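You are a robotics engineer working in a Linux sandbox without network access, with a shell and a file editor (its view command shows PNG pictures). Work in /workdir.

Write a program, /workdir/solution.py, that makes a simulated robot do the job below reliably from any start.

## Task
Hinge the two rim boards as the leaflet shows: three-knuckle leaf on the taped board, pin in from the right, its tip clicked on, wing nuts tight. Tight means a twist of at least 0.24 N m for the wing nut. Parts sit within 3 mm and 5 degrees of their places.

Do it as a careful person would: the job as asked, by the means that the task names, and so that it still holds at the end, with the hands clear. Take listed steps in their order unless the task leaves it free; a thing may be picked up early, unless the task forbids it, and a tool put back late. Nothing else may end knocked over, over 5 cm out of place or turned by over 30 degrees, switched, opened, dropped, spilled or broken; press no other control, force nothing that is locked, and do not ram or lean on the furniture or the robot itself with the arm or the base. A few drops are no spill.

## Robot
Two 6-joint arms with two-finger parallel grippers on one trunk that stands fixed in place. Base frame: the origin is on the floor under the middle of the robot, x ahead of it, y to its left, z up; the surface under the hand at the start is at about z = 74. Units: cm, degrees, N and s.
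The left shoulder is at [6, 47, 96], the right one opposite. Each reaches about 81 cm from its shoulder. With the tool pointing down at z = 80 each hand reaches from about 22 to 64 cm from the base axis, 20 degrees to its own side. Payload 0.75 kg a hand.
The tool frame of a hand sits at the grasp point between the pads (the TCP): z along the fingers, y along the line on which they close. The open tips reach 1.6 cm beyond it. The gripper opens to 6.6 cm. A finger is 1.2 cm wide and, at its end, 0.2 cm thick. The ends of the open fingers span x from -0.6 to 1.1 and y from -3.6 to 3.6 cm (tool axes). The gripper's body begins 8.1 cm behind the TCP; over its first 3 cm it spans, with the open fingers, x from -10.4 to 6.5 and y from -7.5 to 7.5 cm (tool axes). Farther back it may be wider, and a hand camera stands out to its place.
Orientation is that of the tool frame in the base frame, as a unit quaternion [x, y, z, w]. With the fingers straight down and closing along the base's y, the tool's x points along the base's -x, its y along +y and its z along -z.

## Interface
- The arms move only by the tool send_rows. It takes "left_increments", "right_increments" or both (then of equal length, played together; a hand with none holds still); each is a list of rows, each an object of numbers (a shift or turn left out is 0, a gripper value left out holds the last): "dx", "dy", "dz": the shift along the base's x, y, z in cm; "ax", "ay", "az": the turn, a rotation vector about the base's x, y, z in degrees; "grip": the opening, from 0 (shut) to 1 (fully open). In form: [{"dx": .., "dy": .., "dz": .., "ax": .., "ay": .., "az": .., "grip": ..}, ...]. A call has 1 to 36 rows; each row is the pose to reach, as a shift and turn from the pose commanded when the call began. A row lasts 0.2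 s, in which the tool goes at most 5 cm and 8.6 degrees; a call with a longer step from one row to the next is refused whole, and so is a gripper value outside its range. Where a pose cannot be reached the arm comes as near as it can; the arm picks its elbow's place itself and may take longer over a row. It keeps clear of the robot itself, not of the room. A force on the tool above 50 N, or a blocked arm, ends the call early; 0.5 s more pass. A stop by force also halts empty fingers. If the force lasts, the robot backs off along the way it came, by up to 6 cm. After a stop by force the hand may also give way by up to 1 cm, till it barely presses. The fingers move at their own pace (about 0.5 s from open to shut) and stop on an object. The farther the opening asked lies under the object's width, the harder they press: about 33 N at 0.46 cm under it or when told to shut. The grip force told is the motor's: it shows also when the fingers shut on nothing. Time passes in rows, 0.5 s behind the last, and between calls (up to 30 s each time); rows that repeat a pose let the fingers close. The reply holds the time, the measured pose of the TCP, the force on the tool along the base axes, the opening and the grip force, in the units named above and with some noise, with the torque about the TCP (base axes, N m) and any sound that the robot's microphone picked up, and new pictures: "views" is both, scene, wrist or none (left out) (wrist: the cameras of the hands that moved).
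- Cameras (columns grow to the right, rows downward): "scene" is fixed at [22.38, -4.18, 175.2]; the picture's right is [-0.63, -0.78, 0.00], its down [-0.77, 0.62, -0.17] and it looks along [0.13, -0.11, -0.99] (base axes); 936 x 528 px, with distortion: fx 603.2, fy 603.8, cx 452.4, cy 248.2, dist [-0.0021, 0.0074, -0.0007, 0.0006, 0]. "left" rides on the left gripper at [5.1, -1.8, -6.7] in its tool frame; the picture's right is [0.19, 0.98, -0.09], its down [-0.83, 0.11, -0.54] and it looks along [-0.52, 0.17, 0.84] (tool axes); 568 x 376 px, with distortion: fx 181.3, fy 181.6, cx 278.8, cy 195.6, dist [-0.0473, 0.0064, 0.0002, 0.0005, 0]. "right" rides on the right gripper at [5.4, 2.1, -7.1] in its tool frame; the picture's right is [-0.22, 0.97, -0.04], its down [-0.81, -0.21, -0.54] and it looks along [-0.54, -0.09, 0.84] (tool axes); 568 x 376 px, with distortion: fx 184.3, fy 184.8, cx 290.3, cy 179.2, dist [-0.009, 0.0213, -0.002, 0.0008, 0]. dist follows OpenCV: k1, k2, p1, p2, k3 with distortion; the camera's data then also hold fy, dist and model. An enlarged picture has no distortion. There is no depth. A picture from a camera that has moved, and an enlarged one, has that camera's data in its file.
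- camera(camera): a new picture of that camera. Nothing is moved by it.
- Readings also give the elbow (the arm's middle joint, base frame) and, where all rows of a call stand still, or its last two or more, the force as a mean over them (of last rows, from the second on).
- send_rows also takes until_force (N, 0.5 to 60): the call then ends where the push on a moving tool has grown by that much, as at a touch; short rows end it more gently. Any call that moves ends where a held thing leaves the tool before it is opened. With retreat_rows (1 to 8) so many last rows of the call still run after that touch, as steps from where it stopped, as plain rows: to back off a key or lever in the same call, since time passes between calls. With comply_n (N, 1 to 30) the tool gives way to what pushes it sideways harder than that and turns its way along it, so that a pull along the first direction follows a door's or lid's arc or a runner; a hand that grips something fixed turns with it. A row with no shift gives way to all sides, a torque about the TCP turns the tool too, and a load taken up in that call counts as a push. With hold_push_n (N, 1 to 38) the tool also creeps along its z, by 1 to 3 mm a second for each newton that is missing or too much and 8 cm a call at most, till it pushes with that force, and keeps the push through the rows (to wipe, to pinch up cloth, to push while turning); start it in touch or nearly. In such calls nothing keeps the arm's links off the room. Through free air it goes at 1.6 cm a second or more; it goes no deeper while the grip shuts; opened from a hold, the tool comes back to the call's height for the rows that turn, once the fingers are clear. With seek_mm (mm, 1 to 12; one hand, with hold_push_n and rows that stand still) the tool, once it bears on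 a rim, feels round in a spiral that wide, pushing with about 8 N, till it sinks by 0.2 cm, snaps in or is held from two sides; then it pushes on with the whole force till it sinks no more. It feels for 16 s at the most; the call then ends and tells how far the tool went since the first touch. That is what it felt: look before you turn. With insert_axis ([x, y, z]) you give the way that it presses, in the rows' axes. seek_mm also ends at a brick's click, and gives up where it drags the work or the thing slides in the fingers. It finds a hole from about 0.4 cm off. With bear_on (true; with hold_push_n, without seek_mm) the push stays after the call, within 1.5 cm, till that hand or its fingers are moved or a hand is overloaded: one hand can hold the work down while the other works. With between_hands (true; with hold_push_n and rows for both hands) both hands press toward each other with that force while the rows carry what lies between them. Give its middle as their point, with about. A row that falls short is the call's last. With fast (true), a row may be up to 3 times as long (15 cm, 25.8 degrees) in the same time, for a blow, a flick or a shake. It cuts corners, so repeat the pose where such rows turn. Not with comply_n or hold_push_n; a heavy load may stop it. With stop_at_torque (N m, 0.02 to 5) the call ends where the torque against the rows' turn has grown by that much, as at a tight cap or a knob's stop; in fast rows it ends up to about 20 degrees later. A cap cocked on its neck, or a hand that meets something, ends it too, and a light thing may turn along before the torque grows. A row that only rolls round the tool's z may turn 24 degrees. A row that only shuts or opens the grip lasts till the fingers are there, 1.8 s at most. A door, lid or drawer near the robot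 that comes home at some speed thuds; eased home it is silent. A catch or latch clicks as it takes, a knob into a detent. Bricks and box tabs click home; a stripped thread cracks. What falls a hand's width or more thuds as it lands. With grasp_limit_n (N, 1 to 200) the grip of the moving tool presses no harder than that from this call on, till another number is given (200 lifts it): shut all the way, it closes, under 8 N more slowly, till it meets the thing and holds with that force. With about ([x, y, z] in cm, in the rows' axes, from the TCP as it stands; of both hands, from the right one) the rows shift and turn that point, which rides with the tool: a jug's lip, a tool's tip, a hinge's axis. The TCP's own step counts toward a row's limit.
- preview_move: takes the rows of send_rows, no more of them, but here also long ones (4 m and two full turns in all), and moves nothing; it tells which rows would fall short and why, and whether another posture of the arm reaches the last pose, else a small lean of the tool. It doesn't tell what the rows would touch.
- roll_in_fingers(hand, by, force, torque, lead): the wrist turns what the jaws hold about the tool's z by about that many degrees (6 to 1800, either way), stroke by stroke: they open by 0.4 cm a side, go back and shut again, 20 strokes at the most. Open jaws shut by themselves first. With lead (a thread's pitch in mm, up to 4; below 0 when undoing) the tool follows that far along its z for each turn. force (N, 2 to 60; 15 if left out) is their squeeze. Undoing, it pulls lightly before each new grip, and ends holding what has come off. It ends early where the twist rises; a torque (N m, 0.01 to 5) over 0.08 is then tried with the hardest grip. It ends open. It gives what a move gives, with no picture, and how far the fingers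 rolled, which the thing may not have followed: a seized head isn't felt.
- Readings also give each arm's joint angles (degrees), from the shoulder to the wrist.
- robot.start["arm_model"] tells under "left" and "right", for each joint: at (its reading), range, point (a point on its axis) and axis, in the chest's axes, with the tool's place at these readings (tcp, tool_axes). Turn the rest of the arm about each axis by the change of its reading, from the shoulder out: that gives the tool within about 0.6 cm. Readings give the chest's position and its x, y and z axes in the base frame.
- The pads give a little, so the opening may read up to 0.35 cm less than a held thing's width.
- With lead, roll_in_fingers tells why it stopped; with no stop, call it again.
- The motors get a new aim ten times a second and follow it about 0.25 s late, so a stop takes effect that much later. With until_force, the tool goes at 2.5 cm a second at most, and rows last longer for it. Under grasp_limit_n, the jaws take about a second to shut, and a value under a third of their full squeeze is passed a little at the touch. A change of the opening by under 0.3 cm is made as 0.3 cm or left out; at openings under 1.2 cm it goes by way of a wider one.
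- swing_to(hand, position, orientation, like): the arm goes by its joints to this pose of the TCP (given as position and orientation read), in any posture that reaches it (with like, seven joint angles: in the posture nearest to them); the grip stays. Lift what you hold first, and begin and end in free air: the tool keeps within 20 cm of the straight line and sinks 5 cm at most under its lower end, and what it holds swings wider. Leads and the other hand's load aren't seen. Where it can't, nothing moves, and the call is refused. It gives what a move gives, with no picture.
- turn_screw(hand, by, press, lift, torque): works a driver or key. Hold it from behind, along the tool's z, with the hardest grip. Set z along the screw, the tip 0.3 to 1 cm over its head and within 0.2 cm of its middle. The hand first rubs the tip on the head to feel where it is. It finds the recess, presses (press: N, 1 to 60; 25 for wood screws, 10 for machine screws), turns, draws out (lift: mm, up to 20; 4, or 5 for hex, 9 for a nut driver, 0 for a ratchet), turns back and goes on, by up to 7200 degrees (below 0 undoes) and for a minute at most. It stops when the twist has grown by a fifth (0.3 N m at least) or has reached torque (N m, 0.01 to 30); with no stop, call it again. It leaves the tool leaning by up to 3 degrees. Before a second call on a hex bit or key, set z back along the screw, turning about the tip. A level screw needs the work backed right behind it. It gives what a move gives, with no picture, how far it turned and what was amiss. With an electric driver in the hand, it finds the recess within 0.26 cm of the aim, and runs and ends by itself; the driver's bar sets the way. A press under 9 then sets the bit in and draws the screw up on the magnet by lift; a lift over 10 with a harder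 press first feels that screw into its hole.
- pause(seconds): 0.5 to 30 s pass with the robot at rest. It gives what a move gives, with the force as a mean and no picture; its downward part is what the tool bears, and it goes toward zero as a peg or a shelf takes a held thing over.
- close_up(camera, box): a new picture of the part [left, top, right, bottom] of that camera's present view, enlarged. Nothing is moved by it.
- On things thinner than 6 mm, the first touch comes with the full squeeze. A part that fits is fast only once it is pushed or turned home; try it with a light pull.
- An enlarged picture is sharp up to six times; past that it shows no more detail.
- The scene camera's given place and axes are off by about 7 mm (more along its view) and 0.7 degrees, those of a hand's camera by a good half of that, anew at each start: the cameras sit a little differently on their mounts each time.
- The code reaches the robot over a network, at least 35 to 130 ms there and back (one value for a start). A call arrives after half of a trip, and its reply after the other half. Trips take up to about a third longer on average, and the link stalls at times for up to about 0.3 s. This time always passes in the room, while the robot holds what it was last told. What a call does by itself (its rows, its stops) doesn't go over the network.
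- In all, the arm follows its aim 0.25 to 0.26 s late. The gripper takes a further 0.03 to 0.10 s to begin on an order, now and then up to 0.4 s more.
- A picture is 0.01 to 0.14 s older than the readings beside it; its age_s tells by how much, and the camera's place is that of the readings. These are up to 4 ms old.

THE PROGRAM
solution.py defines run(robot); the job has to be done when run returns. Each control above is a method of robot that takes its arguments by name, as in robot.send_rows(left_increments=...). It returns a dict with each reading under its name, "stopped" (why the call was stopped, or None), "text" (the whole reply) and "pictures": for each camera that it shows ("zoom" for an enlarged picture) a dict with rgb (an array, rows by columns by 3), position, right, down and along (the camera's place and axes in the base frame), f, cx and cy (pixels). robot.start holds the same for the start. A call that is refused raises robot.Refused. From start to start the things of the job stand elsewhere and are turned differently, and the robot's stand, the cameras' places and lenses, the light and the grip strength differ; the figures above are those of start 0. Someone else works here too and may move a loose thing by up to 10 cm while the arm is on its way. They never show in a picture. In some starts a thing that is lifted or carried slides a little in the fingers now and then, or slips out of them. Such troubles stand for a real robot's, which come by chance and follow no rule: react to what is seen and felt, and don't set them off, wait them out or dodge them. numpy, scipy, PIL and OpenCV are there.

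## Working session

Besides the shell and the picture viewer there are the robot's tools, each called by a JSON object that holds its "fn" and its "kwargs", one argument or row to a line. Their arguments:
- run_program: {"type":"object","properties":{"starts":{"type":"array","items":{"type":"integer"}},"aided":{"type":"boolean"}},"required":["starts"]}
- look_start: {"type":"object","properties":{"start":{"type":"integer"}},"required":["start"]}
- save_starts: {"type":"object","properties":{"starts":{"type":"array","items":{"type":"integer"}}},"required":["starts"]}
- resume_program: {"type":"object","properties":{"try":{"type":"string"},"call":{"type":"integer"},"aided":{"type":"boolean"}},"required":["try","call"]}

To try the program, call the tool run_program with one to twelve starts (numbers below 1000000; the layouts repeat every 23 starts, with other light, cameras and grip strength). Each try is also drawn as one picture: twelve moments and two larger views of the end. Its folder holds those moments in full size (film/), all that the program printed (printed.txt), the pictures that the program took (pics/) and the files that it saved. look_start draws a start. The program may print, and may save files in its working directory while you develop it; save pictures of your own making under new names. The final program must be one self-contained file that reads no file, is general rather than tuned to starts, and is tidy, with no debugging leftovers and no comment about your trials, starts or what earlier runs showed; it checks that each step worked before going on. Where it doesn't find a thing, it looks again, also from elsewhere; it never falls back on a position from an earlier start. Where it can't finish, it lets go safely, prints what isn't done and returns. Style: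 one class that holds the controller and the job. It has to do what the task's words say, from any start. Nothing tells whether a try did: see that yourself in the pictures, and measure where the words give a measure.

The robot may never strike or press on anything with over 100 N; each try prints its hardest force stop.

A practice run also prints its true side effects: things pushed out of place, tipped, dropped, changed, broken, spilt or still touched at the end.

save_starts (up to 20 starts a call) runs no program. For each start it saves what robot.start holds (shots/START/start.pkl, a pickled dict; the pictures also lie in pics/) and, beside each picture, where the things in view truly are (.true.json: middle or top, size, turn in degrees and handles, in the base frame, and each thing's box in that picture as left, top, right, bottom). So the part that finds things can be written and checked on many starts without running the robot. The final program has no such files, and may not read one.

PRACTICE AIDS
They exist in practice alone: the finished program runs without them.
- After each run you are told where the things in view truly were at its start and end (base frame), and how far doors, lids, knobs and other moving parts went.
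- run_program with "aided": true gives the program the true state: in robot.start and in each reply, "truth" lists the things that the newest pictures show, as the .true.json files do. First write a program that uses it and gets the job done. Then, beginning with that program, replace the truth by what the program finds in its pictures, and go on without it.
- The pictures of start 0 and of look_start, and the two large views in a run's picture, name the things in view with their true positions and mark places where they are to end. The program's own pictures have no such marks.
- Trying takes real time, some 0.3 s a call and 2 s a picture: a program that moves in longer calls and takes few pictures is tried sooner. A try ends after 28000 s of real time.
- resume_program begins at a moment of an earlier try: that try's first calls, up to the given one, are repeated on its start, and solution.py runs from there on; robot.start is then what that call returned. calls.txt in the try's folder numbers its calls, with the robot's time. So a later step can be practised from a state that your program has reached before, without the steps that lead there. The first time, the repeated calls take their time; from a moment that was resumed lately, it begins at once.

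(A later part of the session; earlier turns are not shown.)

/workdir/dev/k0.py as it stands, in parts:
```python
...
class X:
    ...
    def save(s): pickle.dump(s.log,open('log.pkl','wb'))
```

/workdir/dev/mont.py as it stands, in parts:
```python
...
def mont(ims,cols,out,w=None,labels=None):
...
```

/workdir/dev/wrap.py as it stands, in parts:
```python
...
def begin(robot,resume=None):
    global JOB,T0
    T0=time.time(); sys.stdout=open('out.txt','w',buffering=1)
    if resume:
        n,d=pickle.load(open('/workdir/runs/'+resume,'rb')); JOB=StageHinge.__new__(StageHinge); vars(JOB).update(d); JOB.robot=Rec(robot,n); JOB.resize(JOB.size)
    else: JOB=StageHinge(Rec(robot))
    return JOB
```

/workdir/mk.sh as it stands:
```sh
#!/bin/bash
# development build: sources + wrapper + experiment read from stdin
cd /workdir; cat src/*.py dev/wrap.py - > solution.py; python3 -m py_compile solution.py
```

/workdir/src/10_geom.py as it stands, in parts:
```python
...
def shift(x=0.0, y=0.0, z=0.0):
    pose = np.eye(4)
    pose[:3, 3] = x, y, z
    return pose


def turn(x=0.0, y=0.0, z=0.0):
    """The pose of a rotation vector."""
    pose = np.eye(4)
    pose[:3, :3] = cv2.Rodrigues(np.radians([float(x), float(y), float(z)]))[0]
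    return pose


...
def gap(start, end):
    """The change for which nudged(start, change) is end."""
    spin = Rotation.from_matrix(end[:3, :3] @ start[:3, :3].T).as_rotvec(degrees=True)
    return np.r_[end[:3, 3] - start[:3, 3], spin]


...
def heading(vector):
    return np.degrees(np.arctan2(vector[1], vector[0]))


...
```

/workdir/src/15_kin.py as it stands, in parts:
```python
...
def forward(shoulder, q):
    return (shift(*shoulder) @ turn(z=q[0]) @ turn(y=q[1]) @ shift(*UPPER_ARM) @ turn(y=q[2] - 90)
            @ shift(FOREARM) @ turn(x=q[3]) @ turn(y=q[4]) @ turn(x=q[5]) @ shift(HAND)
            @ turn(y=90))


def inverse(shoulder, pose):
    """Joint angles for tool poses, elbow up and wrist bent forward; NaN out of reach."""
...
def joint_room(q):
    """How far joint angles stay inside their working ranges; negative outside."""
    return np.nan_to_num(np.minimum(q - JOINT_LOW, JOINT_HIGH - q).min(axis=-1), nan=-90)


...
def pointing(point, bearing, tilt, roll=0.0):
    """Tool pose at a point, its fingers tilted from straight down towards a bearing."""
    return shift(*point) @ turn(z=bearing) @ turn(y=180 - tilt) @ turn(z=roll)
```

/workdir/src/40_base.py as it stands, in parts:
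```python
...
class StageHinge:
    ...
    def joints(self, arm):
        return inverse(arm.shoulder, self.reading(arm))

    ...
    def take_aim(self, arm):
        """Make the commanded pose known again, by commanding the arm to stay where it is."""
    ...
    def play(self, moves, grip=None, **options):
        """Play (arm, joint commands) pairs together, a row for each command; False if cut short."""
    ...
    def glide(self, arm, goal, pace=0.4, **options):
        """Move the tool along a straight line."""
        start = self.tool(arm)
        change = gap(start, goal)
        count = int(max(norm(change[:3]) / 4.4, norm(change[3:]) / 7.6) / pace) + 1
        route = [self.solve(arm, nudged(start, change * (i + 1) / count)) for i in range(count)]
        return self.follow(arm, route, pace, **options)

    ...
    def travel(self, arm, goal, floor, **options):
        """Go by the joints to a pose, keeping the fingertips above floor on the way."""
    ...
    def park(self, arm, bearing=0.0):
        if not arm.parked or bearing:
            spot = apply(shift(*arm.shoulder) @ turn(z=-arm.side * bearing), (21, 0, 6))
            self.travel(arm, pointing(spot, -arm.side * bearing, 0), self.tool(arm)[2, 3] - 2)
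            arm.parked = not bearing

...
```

View /workdir/start0/pics/000_scene.png

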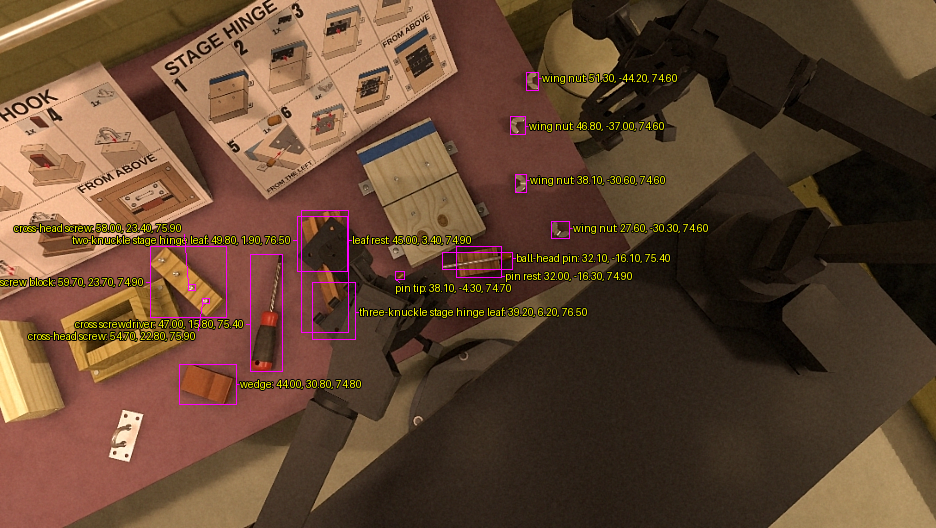

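```bash
cd /workdir && head -c 9000 dev/all.txt; echo; wc dev/all.txt; cat dev/t4.py; cat dev/mont.py; ls runs | tail -8; ls runs/011_start0
```

```text
-- 0
   three-knuc 39.2 6.2 76.5 | 8.8 5.5 1.5 | 98.0 0
   two-knuckl 49.8 1.9 76.5 | 8.8 5.5 1.5 | 103.0 0
   ball-head  32.1 -16.1 75.4 | 1.5 1.5 11.6 | -29.0 90
   pin tip 38.1 -4.3 74.7 | 1.5 1.5 1.8 | 93.0 90
   wing nut 38.1 -30.6 74.6 | 3.2 1.2 1.8 | 141.0 90
   wing nut 27.6 -30.3 74.6 | 3.2 1.2 1.8 | 11.0 90
   wing nut 46.8 -37.0 74.6 | 3.2 1.2 1.8 | -66.0 90
   wing nut 51.3 -44.2 74.6 | 3.2 1.2 1.8 | -33.0 90
   pin rest 32.0 -16.3 74.9 | 6.9 3.9 1.9 | -119.0 0
   leaf rest 45.0 3.4 74.9 | 6.8 21.5 1.9 | -110.0 0
-- 1
   three-knuc 43.2 21.3 76.7 | 9.1 5.7 1.5 | -55.0 0
   two-knuckl 55.3 18.2 76.7 | 9.1 5.7 1.5 | 89.0 0
   ball-head  29.5 -1.2 75.7 | 1.5 1.5 12.0 | -4.0 90
   pin tip 35.8 11.2 75.1 | 1.5 1.5 1.8 | -10.0 0
   wing nut 30.2 -11.8 74.8 | 3.3 1.3 1.8 | 17.0 90
   wing nut 35.1 -18.7 74.8 | 3.3 1.3 1.8 | 77.0 90
   wing nut 40.1 -9.8 74.8 | 3.3 1.3 1.8 | -75.0 90
   wing nut 39.3 -22.1 74.8 | 3.3 1.3 1.8 | -93.0 90
   pin rest 29.4 -1.5 75.1 | 7.1 4.1 1.9 | -94.0 0
   leaf rest 49.5 19.5 75.1 | 6.6 22.3 1.8 | -108.0 0
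-- 2
   three-knuc 36.2 27.8 77.1 | 9.5 6.0 1.6 | -88.0 0
   two-knuckl 48.0 29.9 77.1 | 9.5 6.0 1.6 | 164.0 0
   ball-head  29.4 -0.1 76.1 | 1.6 1.6 12.5 | -21.0 90
   pin tip 26.1 17.3 75.3 | 1.6 1.6 1.9 | -171.0 90
   wing nut 37.9 -1.4 75.1 | 3.5 1.3 1.9 | -22.0 90
   wing nut 35.2 -9.8 75.1 | 3.5 1.3 1.9 | 27.0 90
   wing nut 55.5 1.5 75.1 | 3.5 1.3 1.9 | -161.0 90
   wing nut 50.6 -6.1 75.1 | 3.5 1.3 1.9 | 97.0 90
   pin rest 29.3 -0.3 75.5 | 7.4 4.3 2.0 | -111.0 0
   leaf rest 41.6 29.2 75.4 | 7.0 22.3 1.8 | -80.0 0
-- 3
   three-knuc 36.3 24.9 76.8 | 8.5 5.4 1.4 | -56.0 0
   two-knuckl 46.2 27.0 76.8 | 8.5 5.4 1.4 | 76.0 0
   ball-head  40.4 -15.1 75.8 | 1.4 1.4 11.3 | 1.0 90
   pin tip 35.9 5.9 75.1 | 1.4 1.4 1.7 | 147.0 90
   wing nut 50.2 -16.9 75.0 | 3.1 1.2 1.7 | -45.0 90
   wing nut 32.1 -9.4 75.2 | 3.1 1.2 1.7 | -50.0 0
   wing nut 59.3 -9.6 75.0 | 3.1 1.2 1.7 | 49.0 90
   wing nut 64.7 -19.3 75.0 | 3.1 1.2 1.7 | 33.0 90
   pin rest 40.4 -15.4 75.3 | 6.7 3.8 1.8 | -89.0 0
   leaf rest 41.4 25.7 75.2 | 6.7 20.9 1.7 | -84.0 0
-- 4
   three-knuc 37.6 21.8 75.6 | 8.7 5.5 1.4 | -68.0 0
   two-knuckl 46.6 24.6 75.6 | 8.7 5.5 1.4 | 72.0 0
   ball-head  37.7 -6.4 74.6 | 1.5 1.5 11.4 | -5.0 90
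   pin tip 33.7 13.9 73.9 | 1.5 1.5 1.8 | 91.0 90
   wing nut 44.0 -4.0 73.8 | 3.2 1.2 1.8 | 3.0 90
   wing nut 36.5 -15.5 73.8 | 3.2 1.2 1.8 | 7.0 90
   wing nut 51.5 -5.0 74.1 | 3.2 1.2 1.8 | 16.0 0
   wing nut 63.3 -5.2 73.8 | 3.2 1.2 1.8 | -14.0 90
   leaf rest 42.9 23.6 74.0 | 6.5 21.1 1.7 | -76.0 0
   pin rest 37.6 -6.7 74.1 | 6.8 3.9 1.9 | -95.0 0
-- 5
   three-knuc 37.5 22.4 75.8 | 8.9 5.6 1.5 | -153.0 0
   two-knuckl 49.2 22.7 75.8 | 8.9 5.6 1.5 | 95.0 0
   ball-head  28.3 -3.5 74.7 | 1.5 1.5 11.7 | -170.0 90
   pin tip 29.6 12.0 73.9 | 1.5 1.5 1.8 | 0.0 90
   wing nut 35.7 -15.5 73.8 | 3.2 1.3 1.8 | -77.0 90
   wing nut 25.6 -13.2 73.8 | 3.2 1.3 1.8 | 174.0 90
   wing nut 45.4 -3.2 73.8 | 3.2 1.3 1.8 | 45.0 90
   wing nut 53.8 -17.8 73.8 | 3.2 1.3 1.8 | -165.0 90
   leaf rest 42.6 22.4 74.1 | 7.3 22.2 1.9 | -85.0 0
   pin rest 28.4 -3.7 74.1 | 7.0 4.0 1.9 | -80.0 0
-- 6
   three-knuc 55.7 19.6 77.3 | 9.1 5.8 1.5 | 22.0 0
   two-knuckl 65.4 9.7 77.3 | 9.1 5.8 1.5 | -78.0 0
   ball-head  38.6 1.9 76.3 | 1.5 1.5 12.1 | -10.0 90
   pin tip 54.9 8.5 75.5 | 1.5 1.5 1.8 | 44.0 90
   wing nut 50.5 -14.8 75.4 | 3.4 1.3 1.8 | 139.0 90
   wing nut 41.6 -22.1 75.4 | 3.4 1.3 1.8 | 169.0 90
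   wing nut 52.9 -19.9 75.4 | 3.4 1.3 1.8 | -121.0 90
   wing nut 55.3 -24.3 75.4 | 3.4 1.3 1.8 | -74.0 90
   pin rest 38.4 2.1 75.7 | 7.2 4.1 2.0 | -148.0 0
   leaf rest 61.1 14.2 75.6 | 7.1 23.6 1.8 | -138.0 0
-- 7
   three-knuc 42.7 21.1 76.4 | 9.0 5.7 1.5 | 87.0 0
   two-knuckl 52.9 22.5 76.4 | 9.0 5.7 1.5 | 102.0 0
   ball-head  33.4 2.8 75.3 | 1.5 1.5 11.9 | 48.0 90
   pin tip 31.8 20.8 74.7 | 1.5 1.5 1.8 | 94.0 0
   wing nut 43.8 -6.4 74.5 | 3.3 1.3 1.8 | -24.0 90
   wing nut 60.4 -8.2 74.5 | 3.3 1.3 1.8 | -112.0 90
   wing nut 53.3 -3.7 74.5 | 3.3 1.3 1.8 | -39.0 90
   wing nut 44.8 -12.7 74.5 | 3.3 1.3 1.8 | -171.0 90
   pin rest 33.5 2.6 74.8 | 7.1 4.1 1.9 | -42.0 0
   leaf rest 48.0 21.9 74.7 | 7.2 22.9 1.8 | -78.0 0
-- 8
   three-knuc 35.0 25.6 77.1 | 8.8 5.5 1.4 | -102.0 0
   two-knuckl 46.4 25.2 77.1 | 8.8 5.5 1.4 | 76.0 0
   ball-head  32.2 0.8 76.1 | 1.5 1.5 11.6 | -14.0 90
   pin tip 28.1 -8.3 75.4 | 1.5 1.5 1.8 | 118.0 90
   wing nut 47.3 -10.9 75.3 | 3.2 1.2 1.8 | -45.0 90
   wing nut 33.3 -8.9 75.3 | 3.2 1.2 1.8 | -75.0 90
   wing nut 41.9 -5.3 75.5 | 3.2 1.2 1.8 | -168.0 90
   wing nut 40.6 -10.9 75.3 | 3.2 1.2 1.8 | -20.0 90
   leaf rest 40.3 25.1 75.5 | 6.7 23.5 1.7 | -96.0 0
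   pin rest 32.1 0.6 75.6 | 6.9 3.9 1.9 | -104.0 0
-- 9
   three-knuc 41.6 27.0 76.5 | 9.4 5.9 1.5 | -70.0 0
   two-knuckl 55.0 27.4 76.5 | 9.4 5.9 1.5 | -149.0 0
   ball-head  36.8 1.5 75.5 | 1.6 1.6 12.3 | -161.0 90
   pin tip 34.2 17.6 74.8 | 1.6 1.6 1.9 | 178.0 90
   wing nut 44.7 -3.6 74.6 | 3.4 1.3 1.9 | 170.0 90
   wing nut 47.6 -9.0 74.6 | 3.4 1.3 1.9 | 120.0 90
   wing nut 59.6 -10.0 74.6 | 3.4 1.3 1.9 | 112.0 90
   wing nut 66.0 -13.7 74.6 | 3.4 1.3 1.9 | 104.0 90
   pin rest 37.0 1.3 75.0 | 7.4 4.2 2.0 | -71.0 0
   leaf rest 48.0 27.4 74.8 | 7.5 22.3 1.7 | -93.0 0
-- 10
   three-knuc 29.7 20.9 76.7 | 9.6 6.1 1.6 | 1.0 0
   two-knuckl 41.6 19.0 76.7 | 9.6 6.1 1.6 | 61.0 0
   ball-head  31.4 -6.1 75.6 | 1.6 1.6 12.7 | -13.0 90
   pin tip 30.1 4.1 74.8 | 1.6 1.6 1.9 | -66.0 90
   wing nut 38.7 -4.6 74.7 | 3.5 1.4 1.9 | 126.0 90
   wing nut 41.6 -15.4 74.7 | 3.5 1.4 1.9 | -167.0 90
   wing nut 43.9 -4.0 74.7 | 3.5 1.4 1.9 | 129.0 90
   wing nut 56.4 -13.0 74.7 | 3.5 1.4 1.9 | -39.0 90
   leaf rest 35.6 20.3 75.0 | 6.5 20.4 1.9 | -100.0 0
   pin rest 31.3 -6.3 75.0 | 7.6 4.3 2.1 | -103.0 0
-- 11
   three-knuc 42.8 12.8 76.5 | 9.4 5.9 1.6 | 101.0 0
   two-knuckl 52.8 20.3 76.5 | 9.4 5.9 1.6 | -63.0 0
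   ball-head  32.2 -12.2 75.5 | 1.6 1.6 12.4 | -176.0 90
   pin tip 33.6 4.6 74.9 | 1.6 1.6 1.9 | -140.0 0
   wing nut 39.1 -9.4 74.6 | 3.4 1.3 1.9 | 30.0 90
   wing nut 47.7 -19.7 74.6 | 3.4 1.3 1.9 | -180.0 90
   wing nut 54.3 -13.9 74.6 | 3.4 1.3 1.9 | 160.0 90
   wing nut 43.4 -17.1 74.6 | 3.4 1.3 1.9 | -89.0 90
   pin rest 32.3 -12.4 74.9 | 7.4 4.2 2.0 | -86.0 0
   leaf rest 48.0 16.4 74.8 | 6.7 20.7 1.8 | -55.0 0
-- 12
   three-knuc 55.6 16.9 77.2 | 9.0 5.7 1.5 | -131.0 0
   two-knuckl 67.2 16.4 77.2 | 9.0 5.7 1.5 | 83.0 0
   ball-head  37.4 -13.0 76.2 | 1.5 1.5 11.9 | -6.0 90
   pin tip 46.0 7.1 75.6 | 1.5 1.5 1.8 | -65.0 0
   wing nut 49.1 -16.9 75.4 | 3.3 1.3 1.8 | -118.0 90
   wing nut 41.7 -24.3 75.4 | 3.3 1.3 1.8 | -6.0 90
   wing nut 56.0 -14.1 75.4 | 3.3 1.3 1.8 | 40.0 90
   wing nut 60.1 -30.0 75.4 | 3.3 1.3 1.8 | -174.0 90
   pin rest 37.6 -13.6 75.7 | 7.1 4.0 1.9 | -148.0 0
   leaf rest 62.0 16.3 75.6 | 6.5 21.4 1.8 | -93.0 0
-- 13
   three-knuc 42.5 23.4 75.6 | 8.3 5.3 1.4 | 150.0 0
   two-knuckl 53.1 22.2 75.6 | 8.3 5.3 1.4 | 126.0 0
   ball-head  28.6 -0.1 74.5 | 1.4 1.4 11.0 | -6.0 90
   pin tip 34.2 15.4 73.8 | 1.4 1.4 1.7 | -32.0 90
   wing nut 31.8 -10.9 73.7 | 3.1 1.2 1.7 | -165.0 90
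   wing nut 32.1 -17.5 73.7 | 3.1 1.2 1.7 | 22.0 90
   wing nut 58.4 -10.2 73.7 | 3.1 1.2 1.7 | 66.0 90
   wing nut 40.7 -22.3 73.7 | 3.1 1.2 1.7 | 104.0 90
   pin rest 28.6 -0.3 74.0 | 6.5 3.7 1.8 | -96.0 0
   leaf rest 47.9 22.3 74.0 | 6.9 21.3 1.8 | -96.0 0
-- 14
   three-knuc 41.7 23.0 77.0 | 9.2 5.8 1.5 | -45.0 0
   two-knuckl 52.6 25.4 77.0 | 9.2 5.8 1.5 | -66.0 0
   ball-head  32.0 -8.8 75.9 | 1.5 1.5 12.1 | -172.0 90
   pin tip 29.7 6.2 75.3 | 1.5 1.5 1.9 | -151.0 0
   wing nut 36.8 -0.7 75.0 | 3.4 1.3 1.9 | 55.0 90
   wing nut 41.3 -17.4 75.0 | 3.4 1.3 1.9 | 75.0 90
   wing nut 57.4 -9.2 75.0 | 3.4 1.3 1.9 | 166.0 90
   wing nut 47.1 -12.4 75.0 | 3.4 1.3 1.9 | -123.0 90
   pin rest 32.2 -9.1 75.4 | 7.2 4.1 2.0 | -82.0 0
   leaf rest 47.4 24.0 75.3 | 7.0 23.8 1.9 | -77.0 0
-- 15
   three-knuc 37.7 30.5 76.5 | 9.1 5.7 1.5 | -173.0 0
   two-knuckl 50.6 31.5 76.5 | 9.1 5.7 1.5 | 79.0 0
   ball-head  32.1 9.8 75.6 | 1.5 1.5 12.0 | -17.0 90
   pin tip 28.9 20.8 74.8 | 1.5 1.5 1.8 | -105.0 90
   wing nut 39.4 -3.5 74.7 | 3.3 1.3 1.8 | 165.0 90
   wing nut 34.0 -2.5 74.7 | 3.3 1.3 1.8 | 171.0 90
   wing nut 44.9 -1.5 74.7 | 3.3 1.3 1.8 | -127.0 90
   wing nut 47.6 -8.7 74.7 | 3.3 1.3 1.8 | -17.0 90
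   pin rest 32.0 9.5 75.0 | 7.2 4.1 1.9 | -107.0 0
   leaf rest 44.8 30.8 74.9 | 7.1 21.8 1.7 | -92.0 0
-- 16
   three-knuc 46.8 13.5 76.4 | 9.5 6.0 1.6 | 95.0 0
   two-knuckl 60.4 11.8 76.4 | 9.5 6.0 1.6 | -77.0 0
   ball-head  29.8 -19.4 75.5 | 1.6 1.6 12.6 | -10.0 90
   pin tip 38.9 -6.8 74.7 | 1.6 1.6 1.9 | 169.0 90
   wing nut 36.7 -18.3 74.5 | 3.5 1.3 1.9 | -164.0 90
   wing nut 46.0 -34.1 74.5 | 3.5 1.3 1.9 | -23.0 90
   wing nut 48.5 -20.4 74.5 | 3.5 1.3 1.9 | 51.0 90
   wing nut 43.9 -25.1 74.5 | 3.5 1.3 1.9 | -4.0 90
   leaf rest 53.6 12.6 74.7 | 7.5 22.6 1.7 | -102.0 0
   pin rest 29.7 -19.7 74.9 | 7.5 4.3 2
  252  2725 12151 dev/all.txt
from lib import *
V=pickle.load(open('dev/V.pkl','rb'))
G=[[(v,6.6)] for v in V]
for run,h in (('009_start0','right'),('009_start3','left'),('009_start3','right')):
    st,Z=zooms(run); vs=[make_view(o['pictures']['zoom']) for o in Z if o.get('hand')==h]; v=vs[0]; v.rgb=np.mean([u.rgb for u in vs],0)
    v.pose=inv(reading(st,h))@make_view(st['pictures'][h]).pose; G.append([(v,6.6)]*4)
st,Z=zooms('006_start0')
for o,w in zip(Z,(6.6,3.3,1.29)):
    v=make_view(o['pictures']['zoom']); v.pose=G[-3][0][0].pose; G[-3].append((v,w))
def bodies(t):
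    z=1.6+t[0]; zb=-2.0
    return [np.array([(t[1],t[3],z),(t[2],t[3],z),(t[1],t[4],z),(t[2],t[4],z),(t[5],t[11],zb),(t[6],t[11],zb),(t[7],t[8],zb),(t[9],t[10],zb)])],[]
th0=np.array([0,.6,-.6,0,.2,2.3,-.8,2.3,1.2,-.8,1.2,0]); sth=np.array([.02,.1,.1,.05,.05,.5,.5,.5,.5,.1,.1,.02])
blk=make_shape(1,[box((-3,3.5),(-7,7),(-2.1,-1.9))])
from scipy.ndimage import maximum_filter
def fingers(w): return [shift(y=w/2),np.diag([1,-1,1,1])@shift(y=w/2)]
for rep in range(2):
  items=[]; sh=make_shape(1,*bodies(th0)); inits=[]
  for i,g in enumerate(G):
    v=g[0][0]; F=edge_field(cv2.GaussianBlur(v.rgb,(0,0),1)); grid=box(*[np.arange(-.9,.91,.08)]*3); sc=0
    for Tf in fingers(6.6):
        P,N=outline(v,sh,inv(v.pose)@Tf,100); k=P[:,2]>-1.9; P=apply(Tf,P[k]); a=2*np.arctan2(N[k,1],N[k,0])
        f=sample(F,project(v,apply(inv(v.pose),P[None]-grid[:,None]))); sc=sc+(f[...,0]*np.cos(a)+f[...,1]*np.sin(a))@np.exp(P[:,2]*(1 if rep==0 else .3))
    T=shift(*grid[np.argmax(sc)])@v.pose; inits.append(grid[np.argmax(sc)])
    for v,w in g:
        for Tf in fingers(w): items.append((v,lambda x,i=i,T=T,Tf=Tf:inv(nudged(T,x[6*i:6*i+6]))@Tf,range(6*i,6*i+6),120))
  th0,sd,x=fit_shape(bodies,th0,sth,items,np.tile([.2,.2,.2,.3,.3,.3],len(G)),(25,16,10,6,4,3,3,3)[rep*2:])
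  e=np.array(inits)+x.reshape(-1,6)[:,:3]
  np.set_printoptions(precision=3);print(th0,sd,e.mean(0),e.std(0),x.reshape(-1,6)[:,3:].std(0),e[-3:],x.reshape(-1,6)[-3:,3:],sep='\n')
sh=make_shape(1,*bodies(th0))
mont([draw(items[i][0],[(sh,items[i+k][1](x)) for k in (0,1)]) for i in (0,2,4,6,-2,-10,-18,-20,-22)],3,'dev/a.jpg')
import sys,cv2,numpy as np
def mont(ims,cols,out,w=None,labels=None):
    w=w or max(i.shape[1] for i in ims)
    ims=[cv2.resize(i,(w,int(i.shape[0]*w/i.shape[1])),interpolation=cv2.INTER_AREA if i.shape[1]>w else cv2.INTER_CUBIC) for i in ims]
    h=max(i.shape[0] for i in ims)
    ims=[np.pad(i,((0,h-i.shape[0]),(0,0),(0,0))) for i in ims]
    if labels:
        for i,l in zip(ims,labels): cv2.putText(i,l,(4,14),0,.45,(0,255,255),1)
    while len(ims)%cols: ims.append(ims[0]*0)
    cv2.imwrite(out,np.vstack([np.hstack(ims[i:i+cols]) for i in range(0,len(ims),cols)]))
if __name__=='__main__':
    out,cols,w=sys.argv[1],int(sys.argv[2]),int(sys.argv[3]); fs=sys.argv[4:]
    mont([cv2.imread(f) for f in fs],cols,out,w,[f.replace('runs/','').replace('pics/','')[:-4] for f in fs])
008_start0
009_start0
009_start3
010_start0
011_start0
011_start11
011_start2
011_start3
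calls.txt
ck_cal.pkl
film
film.png
out.txt
pics
printed.txt
solution.py
v
```

```bash
cd /workdir && sed -n '/^def run/,$p' runs/011_start2/solution.py; tail -32 runs/011_start2/out.txt | cut -c1-220; tail -5 runs/011_start2/calls.txt | cut -c1-200
```

```text
def run(robot):
    j=begin(robot)
    j.find_board(); log(j.board[:3,3],heading(j.board[:,0]),j.size)
    j.calibrate(); log(j.board[:3,3],heading(j.board[:,0]),j.size,len(j.sights))
    for a in j.arms: log(a.errors,gap(a.told_mount,a.mount),a.lag[:,:3].ravel())
    E=np.array([gap(j.board,j.true_pose(a,q)@a.mount@shift(*seen[:3,3]*(j.size/s-1))@seen) for a,q,seen,s,w in j.sights]); log('rms',E.std(0),'max',np.abs(E).max(0))
    log('table',[t['foot_top_z'][0] for t in j.robot.truth if 'rest' in t['name']],[t['size'] for t in j.robot.truth if 'ball' in t['name'] or 'leaf' in t['name']][:1])
    checkpoint('cal')
    a=j.right; rng=np.random.default_rng(0)
    for k in range(3):
        g=pointing(j.board[:3,3]+rng.uniform(-3,0,3)+[0,0,9],heading(j.board[:3,3]-a.shoulder),30,rng.uniform(-160,160))
        j.travel(a,shift(z=3)@g,84); r=[]
        for i in range(7):
            j.glide(a,g); r.append(np.round(100*(apply(j.tool(a),FINGER_END)-apply(g,FINGER_END))).astype(int))
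        log(*r)
#6 [44.57 12.6  77.51] 6.247 1.091
#67 [43.52 11.65 78.21] 5.712 1.074 24
#67 [ 0.46  0.11 -0.08 -1.48  0.09 -0.71  0.09  0.18  0.4 ] [-0.4  -0.61 -0.42 -0.42 -0.01  0.05] [-0.02  0.09  0.03  0.17  1.27  0.77]
#67 [-0.29 -0.17  0.52  0.8  -0.65 -1.56  0.04 -0.01 -0.09] [ 0.63 -0.21 -0.41 -0.47  0.55  0.01] [-0.04  0.47  0.26  0.14  2.43  1.56]
#67 rms [0.02 0.04 0.03 0.23 0.12 0.09] max [0.05 0.1  0.09 0.43 0.24 0.2 ]
#67 table [74.5, 74.5] [[9.5, 6.0, 1.6]]
#67 CHECKPOINT cal t 153.1 real 145
#75 [28  5 51] [-16  -5 -29] [-15  -5   2] [-11   0   6] [-4  2  4] [10  3  8] [ -1  -3 -11]
#84 [ -5 -18 -62] [ -7 -17 -66] [ -5   3 -30] [ -2 -12  -4] [13 -5 17] [ 9 25 93] [-21 -25 -91]
#93 [-1 15 75] [  5 -13 -10] [13 13 36] [ 4  9 22] [-8  3  8] [-16  -9 -32] [-5  2 -9]
89 198.2 s send_rows
90 199.6 s send_rows
91 200.9 s send_rows
92 202.2 s send_rows
93 203.6 s send_rows
```

```bash
cd /workdir && python3 -c "import matplotlib; print(matplotlib.__version__)"; ./mk.sh <<'E'
def run(robot):
    j=begin(robot,'011_start2/ck_cal.pkl'); a=j.right
    g=pointing(j.board[:3,3]+[-2,-3,10],heading(j.board[:3,3]-a.shoulder),30,60)
    j.travel(a,shift(z=3)@g,84); j.glide(a,g); D=[]
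    def go(dq,holds=1):
        j.play([(a,[a.aim+dq]*(1+holds))]); D.append(np.r_[a.aim,j.joints(a),j.state['right_force']])
    go(0)
    for k,s,ns in ((1,.2,(6,22,20)),(2,.2,(10,16,14)),(0,.05,(8,14,12)),(4,.1,(10,14,10)),(3,.1,(10,14,10)),(5,.2,(8,10,8))):
        for sg,n in zip((1,-1,1),ns):
            for i in range(n): go(np.eye(6)[k]*s*sg)
    np.save('D.npy',np.array(D))
E
```

```text
Traceback (most recent call last):
  File "<string>", line 1, in <module>
    import matplotlib; print(matplotlib.__version__)
    ^^^^^^^^^^^^^^^^^
ModuleNotFoundError: No module named 'matplotlib'
```

{"fn": "resume_program", "kwargs": {
  "try": "011_start2",
  "call": 67
}}

```text
start 2: the program ran to its end; ended at 388 s after 220 calls; force stops 0; side effects: none; picture: runs/012_start2/film.png
truly, at the start (base frame, cm): three-knuckle stage hinge leaf middle [36.2, 27.8, 77.1], turned -88.0 degrees; two-knuckle stage hinge leaf middle [48.0, 29.9, 77.1], turned 164.0 degrees; ball-head pin middle [29.4, -0.1, 76.1], turned -21.0 degrees; pin tip middle [26.1, 17.3, 75.3], turned -171.0 degrees; wing nut middle [37.9, -1.4, 75.1], turned -22.0 degrees; wing nut middle [35.2, -9.8, 75.1], turned 27.0 degrees; wing nut middle [55.5, 1.5, 75.1], turned -161.0 degrees; wing nut middle [50.6, -6.1, 75.1], turned 97.0 degrees; pin rest middle [29.3, -0.3, 75.5], turned -111.0 degrees; leaf rest middle [41.6, 29.2, 75.4], turned -80.0 degrees; cross screwdriver middle [31.7, 43.7, 76.0], turned -19.0 degrees; cross-head screw middle [38.7, 50.2, 76.5], turned -63.0 degrees; cross-head screw middle [41.9, 51.9, 76.5], turned -63.0 degrees; cross-head screw middle [45.2, 53.6, 76.5], turned -63.0 degrees; screw block middle [43.6, 52.7, 75.5], turned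 -63.0 degrees; cross-head screw middle [48.4, 55.2, 76.5], turned -63.0 degrees
truly, at the end (base frame, cm): three-knuckle stage hinge leaf middle [36.2, 27.8, 77.1], turned -88.0 degrees; two-knuckle stage hinge leaf middle [48.0, 29.9, 77.1], turned 164.0 degrees; ball-head pin middle [29.4, -0.1, 76.1], turned -21.0 degrees; pin tip middle [26.1, 17.3, 75.3], turned -171.0 degrees; wing nut middle [37.9, -1.4, 75.1], turned -22.0 degrees; wing nut middle [35.2, -9.8, 75.1], turned 27.0 degrees; wing nut middle [55.5, 1.5, 75.1], turned -161.0 degrees; wing nut middle [50.6, -6.1, 75.1], turned 97.0 degrees; pin rest middle [29.3, -0.3, 75.5], turned -111.0 degrees; leaf rest middle [41.6, 29.2, 75.4], turned -80.0 degrees; cross screwdriver middle [31.7, 43.7, 76.0], turned -19.0 degrees; cross-head screw middle [38.7, 50.2, 76.5], turned -63.0 degrees; cross-head screw middle [41.9, 51.9, 76.5], turned -63.0 degrees; leaflet middle [72.1, 11.1, 87.9], turned -89.0 degrees; cross-head screw middle [45.2, 53.6, 76.5], turned -63.0 degrees; screw block middle [43.6, 52.7, 75.5], turned -63.0 degrees
```

```bash
cd /workdir && cat > dev/plot.py <<'E'
import cv2,numpy as np
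from mont import mont
C=[(200,0,0),(0,0,220),(0,150,0),(0,140,200),(160,0,160),(90,90,90)]
def panel(curves,title='',w=400,h=280,line=True):
    im=np.full((h,w,3),255,'u1'); X=np.concatenate([c[0] for c in curves]); Y=np.concatenate([c[1] for c in curves])
    x0,x1,y0,y1=X.min(),X.max()+1e-9,Y.min(),Y.max()+1e-9
    for i,(x,y) in enumerate(curves):
        p=np.c_[40+(np.array(x)-x0)/(x1-x0)*(w-50),h-20-(np.array(y)-y0)/(y1-y0)*(h-40)].astype(int)
        if line: cv2.polylines(im,[p],False,C[i%6],1,cv2.LINE_AA)
        for u in p: cv2.circle(im,tuple(map(int,u)),2,C[i%6],-1)
    for t,u in ((title,(60,12)),(f'{y1:.2f}',(0,24)),(f'{y0:.2f}',(0,h-20)),(f'{x0:.2f}',(36,h-4)),(f'{x1:.2f}',(w-44,h-4))): cv2.putText(im,t,u,0,.38,(0,0,0),1,cv2.LINE_AA)
    return im
E
cd dev && python3 - <<'E'
from plot import *
D=np.load('../runs/012_start2/D.npy'); i=1; P=[]
for k,n in ((1,48),(2,40),(0,34),(4,34),(3,34),(5,26)):
    d=D[i-1:i+n]; i+=n
    P.append(panel([(d[:,k]-d[0,k],d[:,6+m]-d[0,m if m==k else 6+m]) for m in range(6)],f'joint {k}'))
mont(P,3,'a.png')
E
```

```text
(no output)
```

View /workdir/dev/a.png

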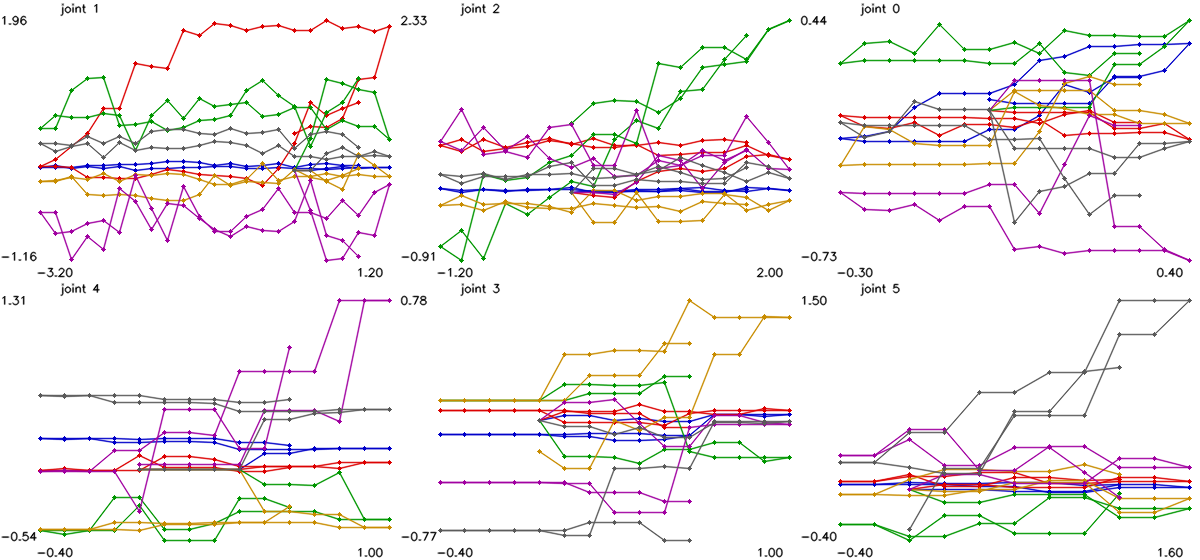

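```bash
cd /workdir/dev && python3 - <<'E'
from lib import *
D=np.load('../runs/012_start2/D.npy'); sh=np.array([6,-47,96.])
print(D[0,:6])
for i in list(range(8,30))+list(range(123,140))+list(range(191,205)):
    e=gap(forward(sh,D[i,:6]),forward(sh,D[i,6:12]))
    print(i,np.round(100*(D[i,6:12]-D[i,:6])).astype(int),np.round(100*e).astype(int))
E
```

```text
[57.8  48.63 51.06 -0.73 49.52 61.77]
8 [ -2 108  31   4   8 -13] [ -15  -27 -147 -126   76    8]
9 [ -2 125  39   2  28 -13] [ -21  -37 -175 -165   99    8]
10 [ -5 156  27   5   4 -16] [ -15  -32 -199 -160   97    8]
11 [ -3 163  56   2  13 -13] [ -24  -44 -228 -198  120    8]
12 [ -3 183  56   2  13 -13] [ -26  -46 -251 -215  130    8]
13 [ -2 209  47  -4  43   2] [ -30  -54 -280 -255  157   -3]
14 [ -3 227  44  18  16  -8] [ -30  -45 -296 -236  165    1]
15 [ -2 242  63  -2   7   2] [ -29  -53 -324 -265  165   -3]
16 [ -1 268  60  -8 -12   6] [ -28  -49 -349 -271  164   -4]
17 [  0 292  57  -9 -12   7] [ -29  -50 -374 -288  175   -4]
18 [ -2 297  68  -2   7   2] [ -34  -59 -390 -315  197   -3]
19 [ -2 322  42   4  46  -2] [ -37  -61 -408 -345  221   -2]
20 [ -3 293  65   5 -24  -2] [ -27  -47 -380 -281  181   -2]
21 [ -2 316  45   2  18  -1] [ -31  -52 -400 -320  204   -2]
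22 [ -5 340   0   4  60  -5] [ -26  -51 -403 -337  215   -2]
23 [  0 302  46  -6 -13   6] [ -23  -40 -378 -284  176   -4]
24 [ -3 321  49   6   2 -14] [ -27  -46 -405 -316  197    8]
25 [ -1 308  43  -3  -3   4] [ -24  -40 -387 -296  185   -3]
26 [ -2 311  43   0 -12   1] [ -20  -38 -388 -288  183   -3]
27 [  1 315  46  -3 -15  -6] [ -23  -36 -394 -296  179    7]
28 [ -1 325  29  -5  12   4] [ -21  -39 -399 -312  193   -4]
29 [ -1 305  29  -5  12   4] [ -20  -38 -376 -295  182   -4]
123 [-14  71  80   8  -6  -9] [ -12  -45 -134 -121   80   -8]
124 [-14  71  80   8 -16  -9] [ -10  -42 -132 -113   75   -8]
125 [-14  71  80   8 -26  -9] [  -9  -39 -131 -104   70   -7]
126 [-14  71  80   8 -36  -9] [  -7  -37 -129  -96   65   -7]
127 [ -1  73  68 -24  -4  30] [ -15  -38 -128 -121   64  -22]
128 [ -1  73  68 -24 -14  30] [ -13  -36 -127 -113   59  -22]
129 [  2  73  68 -26 -24  34] [ -14  -31 -125 -104   54  -22]
130 [  3  72  78 -26 -43  35] [ -14  -29 -127  -96   48  -22]
131 [  3  76  42 -36  41  38] [ -17  -41 -121 -145   68  -24]
132 [  3  76  42 -36  31  38] [ -16  -38 -119 -136   63  -24]
133 [  3  76  42 -36  41  38] [ -17  -41 -121 -145   68  -24]
134 [  3  76  42 -36  51  38] [ -19  -43 -122 -153   74  -24]
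135 [  2  73  48 -33   6  36] [ -12  -33 -116 -116   54  -24]
136 [  2  73  48 -33  16  36] [ -14  -36 -118 -124   59  -24]
137 [  2  73  48 -33  26  36] [ -16  -38 -119 -133   64  -24]
138 [  2  73  48 -33  36  36] [ -17  -41 -121 -141   70  -24]
139 [  7  79  39 -33  -3  43] [ -15  -24 -116 -103   50  -23]
191 [ -4  73  68 -11  -5  -3] [ -14  -38 -127 -122   61    1]
192 [ -4  73  68 -11  -5 -23] [ -14  -38 -127 -127   53   19]
193 [ -6  70  75  -4 -12  -1] [ -14  -38 -127 -115   66   -4]
194 [ -6  70  75  -4 -12 -21] [ -14  -38 -127 -120   58   14]
195 [ -6  70  75  -4 -12 -41] [ -14  -38 -127 -124   50   32]
196 [  0  77  57 -28   8   3] [ -14  -38 -127 -135   53    4]
197 [  0  77  57 -28   8 -17] [ -14  -38 -127 -140   45   22]
198 [ -3  75  64 -17   0 -10] [ -14  -38 -127 -129   55   10]
199 [ -3  75  64 -17   0  10] [ -14  -38 -127 -124   63   -8]
200 [ -3  75  64 -17   0  30] [ -14  -38 -127 -119   71  -26]
201 [-7 73 73 -3 17 -8] [ -18  -46 -134 -142   81    0]
202 [-7 73 73 -3 17 12] [ -18  -46 -134 -137   88  -17]
203 [ -2  81  52 -10  -2  17] [ -14  -33 -127 -113   68  -15]
204 [ -2  81  52 -10  -2  37] [ -14  -33 -127 -108   76  -33]
```

```bash
cd /workdir && ./mk.sh <<'E'
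def run(robot):
    j=begin(robot); rng=np.random.default_rng(0); D=[]
    for a in j.arms: j.park(a)
    for a in j.arms:
      for k in range(14):
        while True:
            p=np.array([rng.uniform(28,60),a.side*rng.uniform(-8,28),rng.uniform(88,94)])
            g=pointing(p,heading(p-a.shoulder)+rng.uniform(-50,50),rng.uniform(0,40),rng.uniform(-160,160))
            if joint_room(inverse(a.shoulder,g))>6: break
        j.travel(a,g,88)
        for s in ((1,1,1),(-1,-1,-1),(1,1,-1),(-1,-1,1)):
            dq=np.r_[s,0,0,0]*4.5; q0=j.joints(a); n=3 if k%2 else 12
            j.play([(a,list(np.linspace(a.aim,a.aim+dq,n+1)[1:])+[a.aim+dq]*2)]); j.take_aim(a)
            D.append(np.r_[a.side,a.aim,j.joints(a),j.joints(a)-q0,n])
      j.park(a)
    np.save('D.npy',np.array(D))
E
```

```text
(no output)
```

{"fn": "run_program", "kwargs": {
  "starts": [2,0]
}}

```text
start 2: the program ran to its end; ended at 465 s after 148 calls; force stops 0; side effects: none; picture: runs/013_start2/film.png
truly, at the start (base frame, cm): three-knuckle stage hinge leaf middle [36.2, 27.8, 77.1], turned -88.0 degrees; two-knuckle stage hinge leaf middle [48.0, 29.9, 77.1], turned 164.0 degrees; ball-head pin middle [29.4, -0.1, 76.1], turned -21.0 degrees; pin tip middle [26.1, 17.3, 75.3], turned -171.0 degrees; wing nut middle [37.9, -1.4, 75.1], turned -22.0 degrees; wing nut middle [35.2, -9.8, 75.1], turned 27.0 degrees; wing nut middle [55.5, 1.5, 75.1], turned -161.0 degrees; wing nut middle [50.6, -6.1, 75.1], turned 97.0 degrees; pin rest middle [29.3, -0.3, 75.5], turned -111.0 degrees; leaf rest middle [41.6, 29.2, 75.4], turned -80.0 degrees; cross screwdriver middle [31.7, 43.7, 76.0], turned -19.0 degrees; cross-head screw middle [38.7, 50.2, 76.5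], turned -63.0 degrees; cross-head screw middle [41.9, 51.9, 76.5], turned -63.0 degrees; cross-head screw middle [45.2, 53.6, 76.5], turned -63.0 degrees; screw block middle [43.6, 52.7, 75.5], turned -63.0 degrees; cross-head screw middle [48.4, 55.2, 76.5], turned -63.0 degrees
truly, at the end (base frame, cm): three-knuckle stage hinge leaf middle [36.2, 27.8, 77.1], turned -88.0 degrees; two-knuckle stage hinge leaf middle [48.0, 29.9, 77.1], turned 164.0 degrees; ball-head pin middle [29.4, -0.1, 76.1], turned -21.0 degrees; pin tip middle [26.1, 17.3, 75.3], turned -171.0 degrees; wing nut middle [37.9, -1.4, 75.1], turned -22.0 degrees; wing nut middle [35.2, -9.8, 75.1], turned 27.0 degrees; wing nut middle [55.5, 1.5, 75.1], turned -161.0 degrees; wing nut middle [50.6, -6.1, 75.1], turned 97.0 degrees; cross screwdriver middle [31.7, 43.7, 76.0], turned -19.0 degrees; cross-head screw middle [38.7, 50.2, 76.5], turned -63.0 degrees; cross-head screw middle [41.9, 51.9, 76.5], turned -63.0 degrees; cross-head screw middle [45.2, 53.6, 76.5], turned -63.0 degrees; screw block middle [43.6, 52.7, 75.5], turned -63.0 degrees; wedge middle [23.5, 64.8, 75.4], turned 26.0 degrees; cross-head screw middle [48.4, 55.2, 76.5], turned -63.0 degrees; leaf rest middle [41.6, 29.2, 75.4], turned -80.0 degrees

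start 0: the program ran to its end; ended at 461 s after 150 calls; force stops 0; side effects: none; picture: runs/013_start0/film.png
truly, at the start (base frame, cm): three-knuckle stage hinge leaf middle [39.2, 6.2, 76.5], turned 98.0 degrees; two-knuckle stage hinge leaf middle [49.8, 1.9, 76.5], turned 103.0 degrees; ball-head pin middle [32.1, -16.1, 75.4], turned -29.0 degrees; pin tip middle [38.1, -4.3, 74.7], turned 93.0 degrees; wing nut middle [38.1, -30.6, 74.6], turned 141.0 degrees; wing nut middle [27.6, -30.3, 74.6], turned 11.0 degrees; wing nut middle [46.8, -37.0, 74.6], turned -66.0 degrees; wing nut middle [51.3, -44.2, 74.6], turned -33.0 degrees; pin rest middle [32.0, -16.3, 74.9], turned -119.0 degrees; leaf rest middle [45.0, 3.4, 74.9], turned -110.0 degrees; cross screwdriver middle [47.0, 15.8, 75.4], turned -44.0 degrees; cross-head screw middle [54.7, 22.8, 75.9], turned -79.0 degrees; wedge middle [44.0, 30.8, 74.8], turned -55.0 degrees; cross-head screw middle [58.0, 23.4, 75.9], turned -79.0 degrees; screw block middle [59.7, 23.7, 74.9], turned -79.0 degrees
truly, at the end (base frame, cm): three-knuckle stage hinge leaf middle [39.2, 6.2, 76.5], turned 98.0 degrees; two-knuckle stage hinge leaf middle [49.8, 1.9, 76.5], turned 103.0 degrees; ball-head pin middle [32.1, -16.1, 75.4], turned -29.0 degrees; pin tip middle [38.1, -4.3, 74.7], turned 93.0 degrees; wing nut middle [38.1, -30.6, 74.6], turned 141.0 degrees; wing nut middle [27.6, -30.3, 74.6], turned 11.0 degrees; wing nut middle [46.8, -37.0, 74.6], turned -66.0 degrees; wing nut middle [51.3, -44.2, 74.6], turned -33.0 degrees; eye hook middle [45.6, 45.9, 76.1], turned -51.0 degrees; wedge middle [44.0, 30.8, 74.8], turned -55.0 degrees; pin rest middle [32.0,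 -16.3, 74.9], turned -119.0 degrees; hanger block middle [63.4, 51.5, 78.2], turned 167.0 degrees; cross screwdriver middle [47.0, 15.8, 75.4], turned -44.0 degrees; cross-head screw middle [54.7, 22.8, 75.9], turned -79.0 degrees
```

```bash
cd /workdir/dev && python3 - <<'E'
from lib import *
from plot import *
P=[]
for r in ('013_start2','013_start0'):
    D=np.load(f'../runs/{r}/D.npy'); q=D[:,7:13]; lag=q-D[:,1:7]; mv=D[:,13:19]
    # horizontal lever of wrist centre about shoulder and elbow
    el=6*np.cos(np.radians(q[:,1]))+30*np.sin(np.radians(q[:,1])); fo=30*np.cos(np.radians(q[:,1]+q[:,2]-90))
    hz=np.array([(turn(z=-x[0])@forward(np.zeros(3),x))[0,2] for x in q])
    X=[el+fo,el+.6*fo+3*hz,fo+5*hz]
    for k in range(3):
        P.append(panel([(X[k][m],lag[m,k]) for m in [(D[:,0]==s)&(np.sign(mv[:,k])==d)&(abs(lag[:,k])<5) for s in (1,-1) for d in (1,-1)]],f'{r} joint {k}',line=False))
mont(P,3,'a.png')
E
```

```text
(no output)
```

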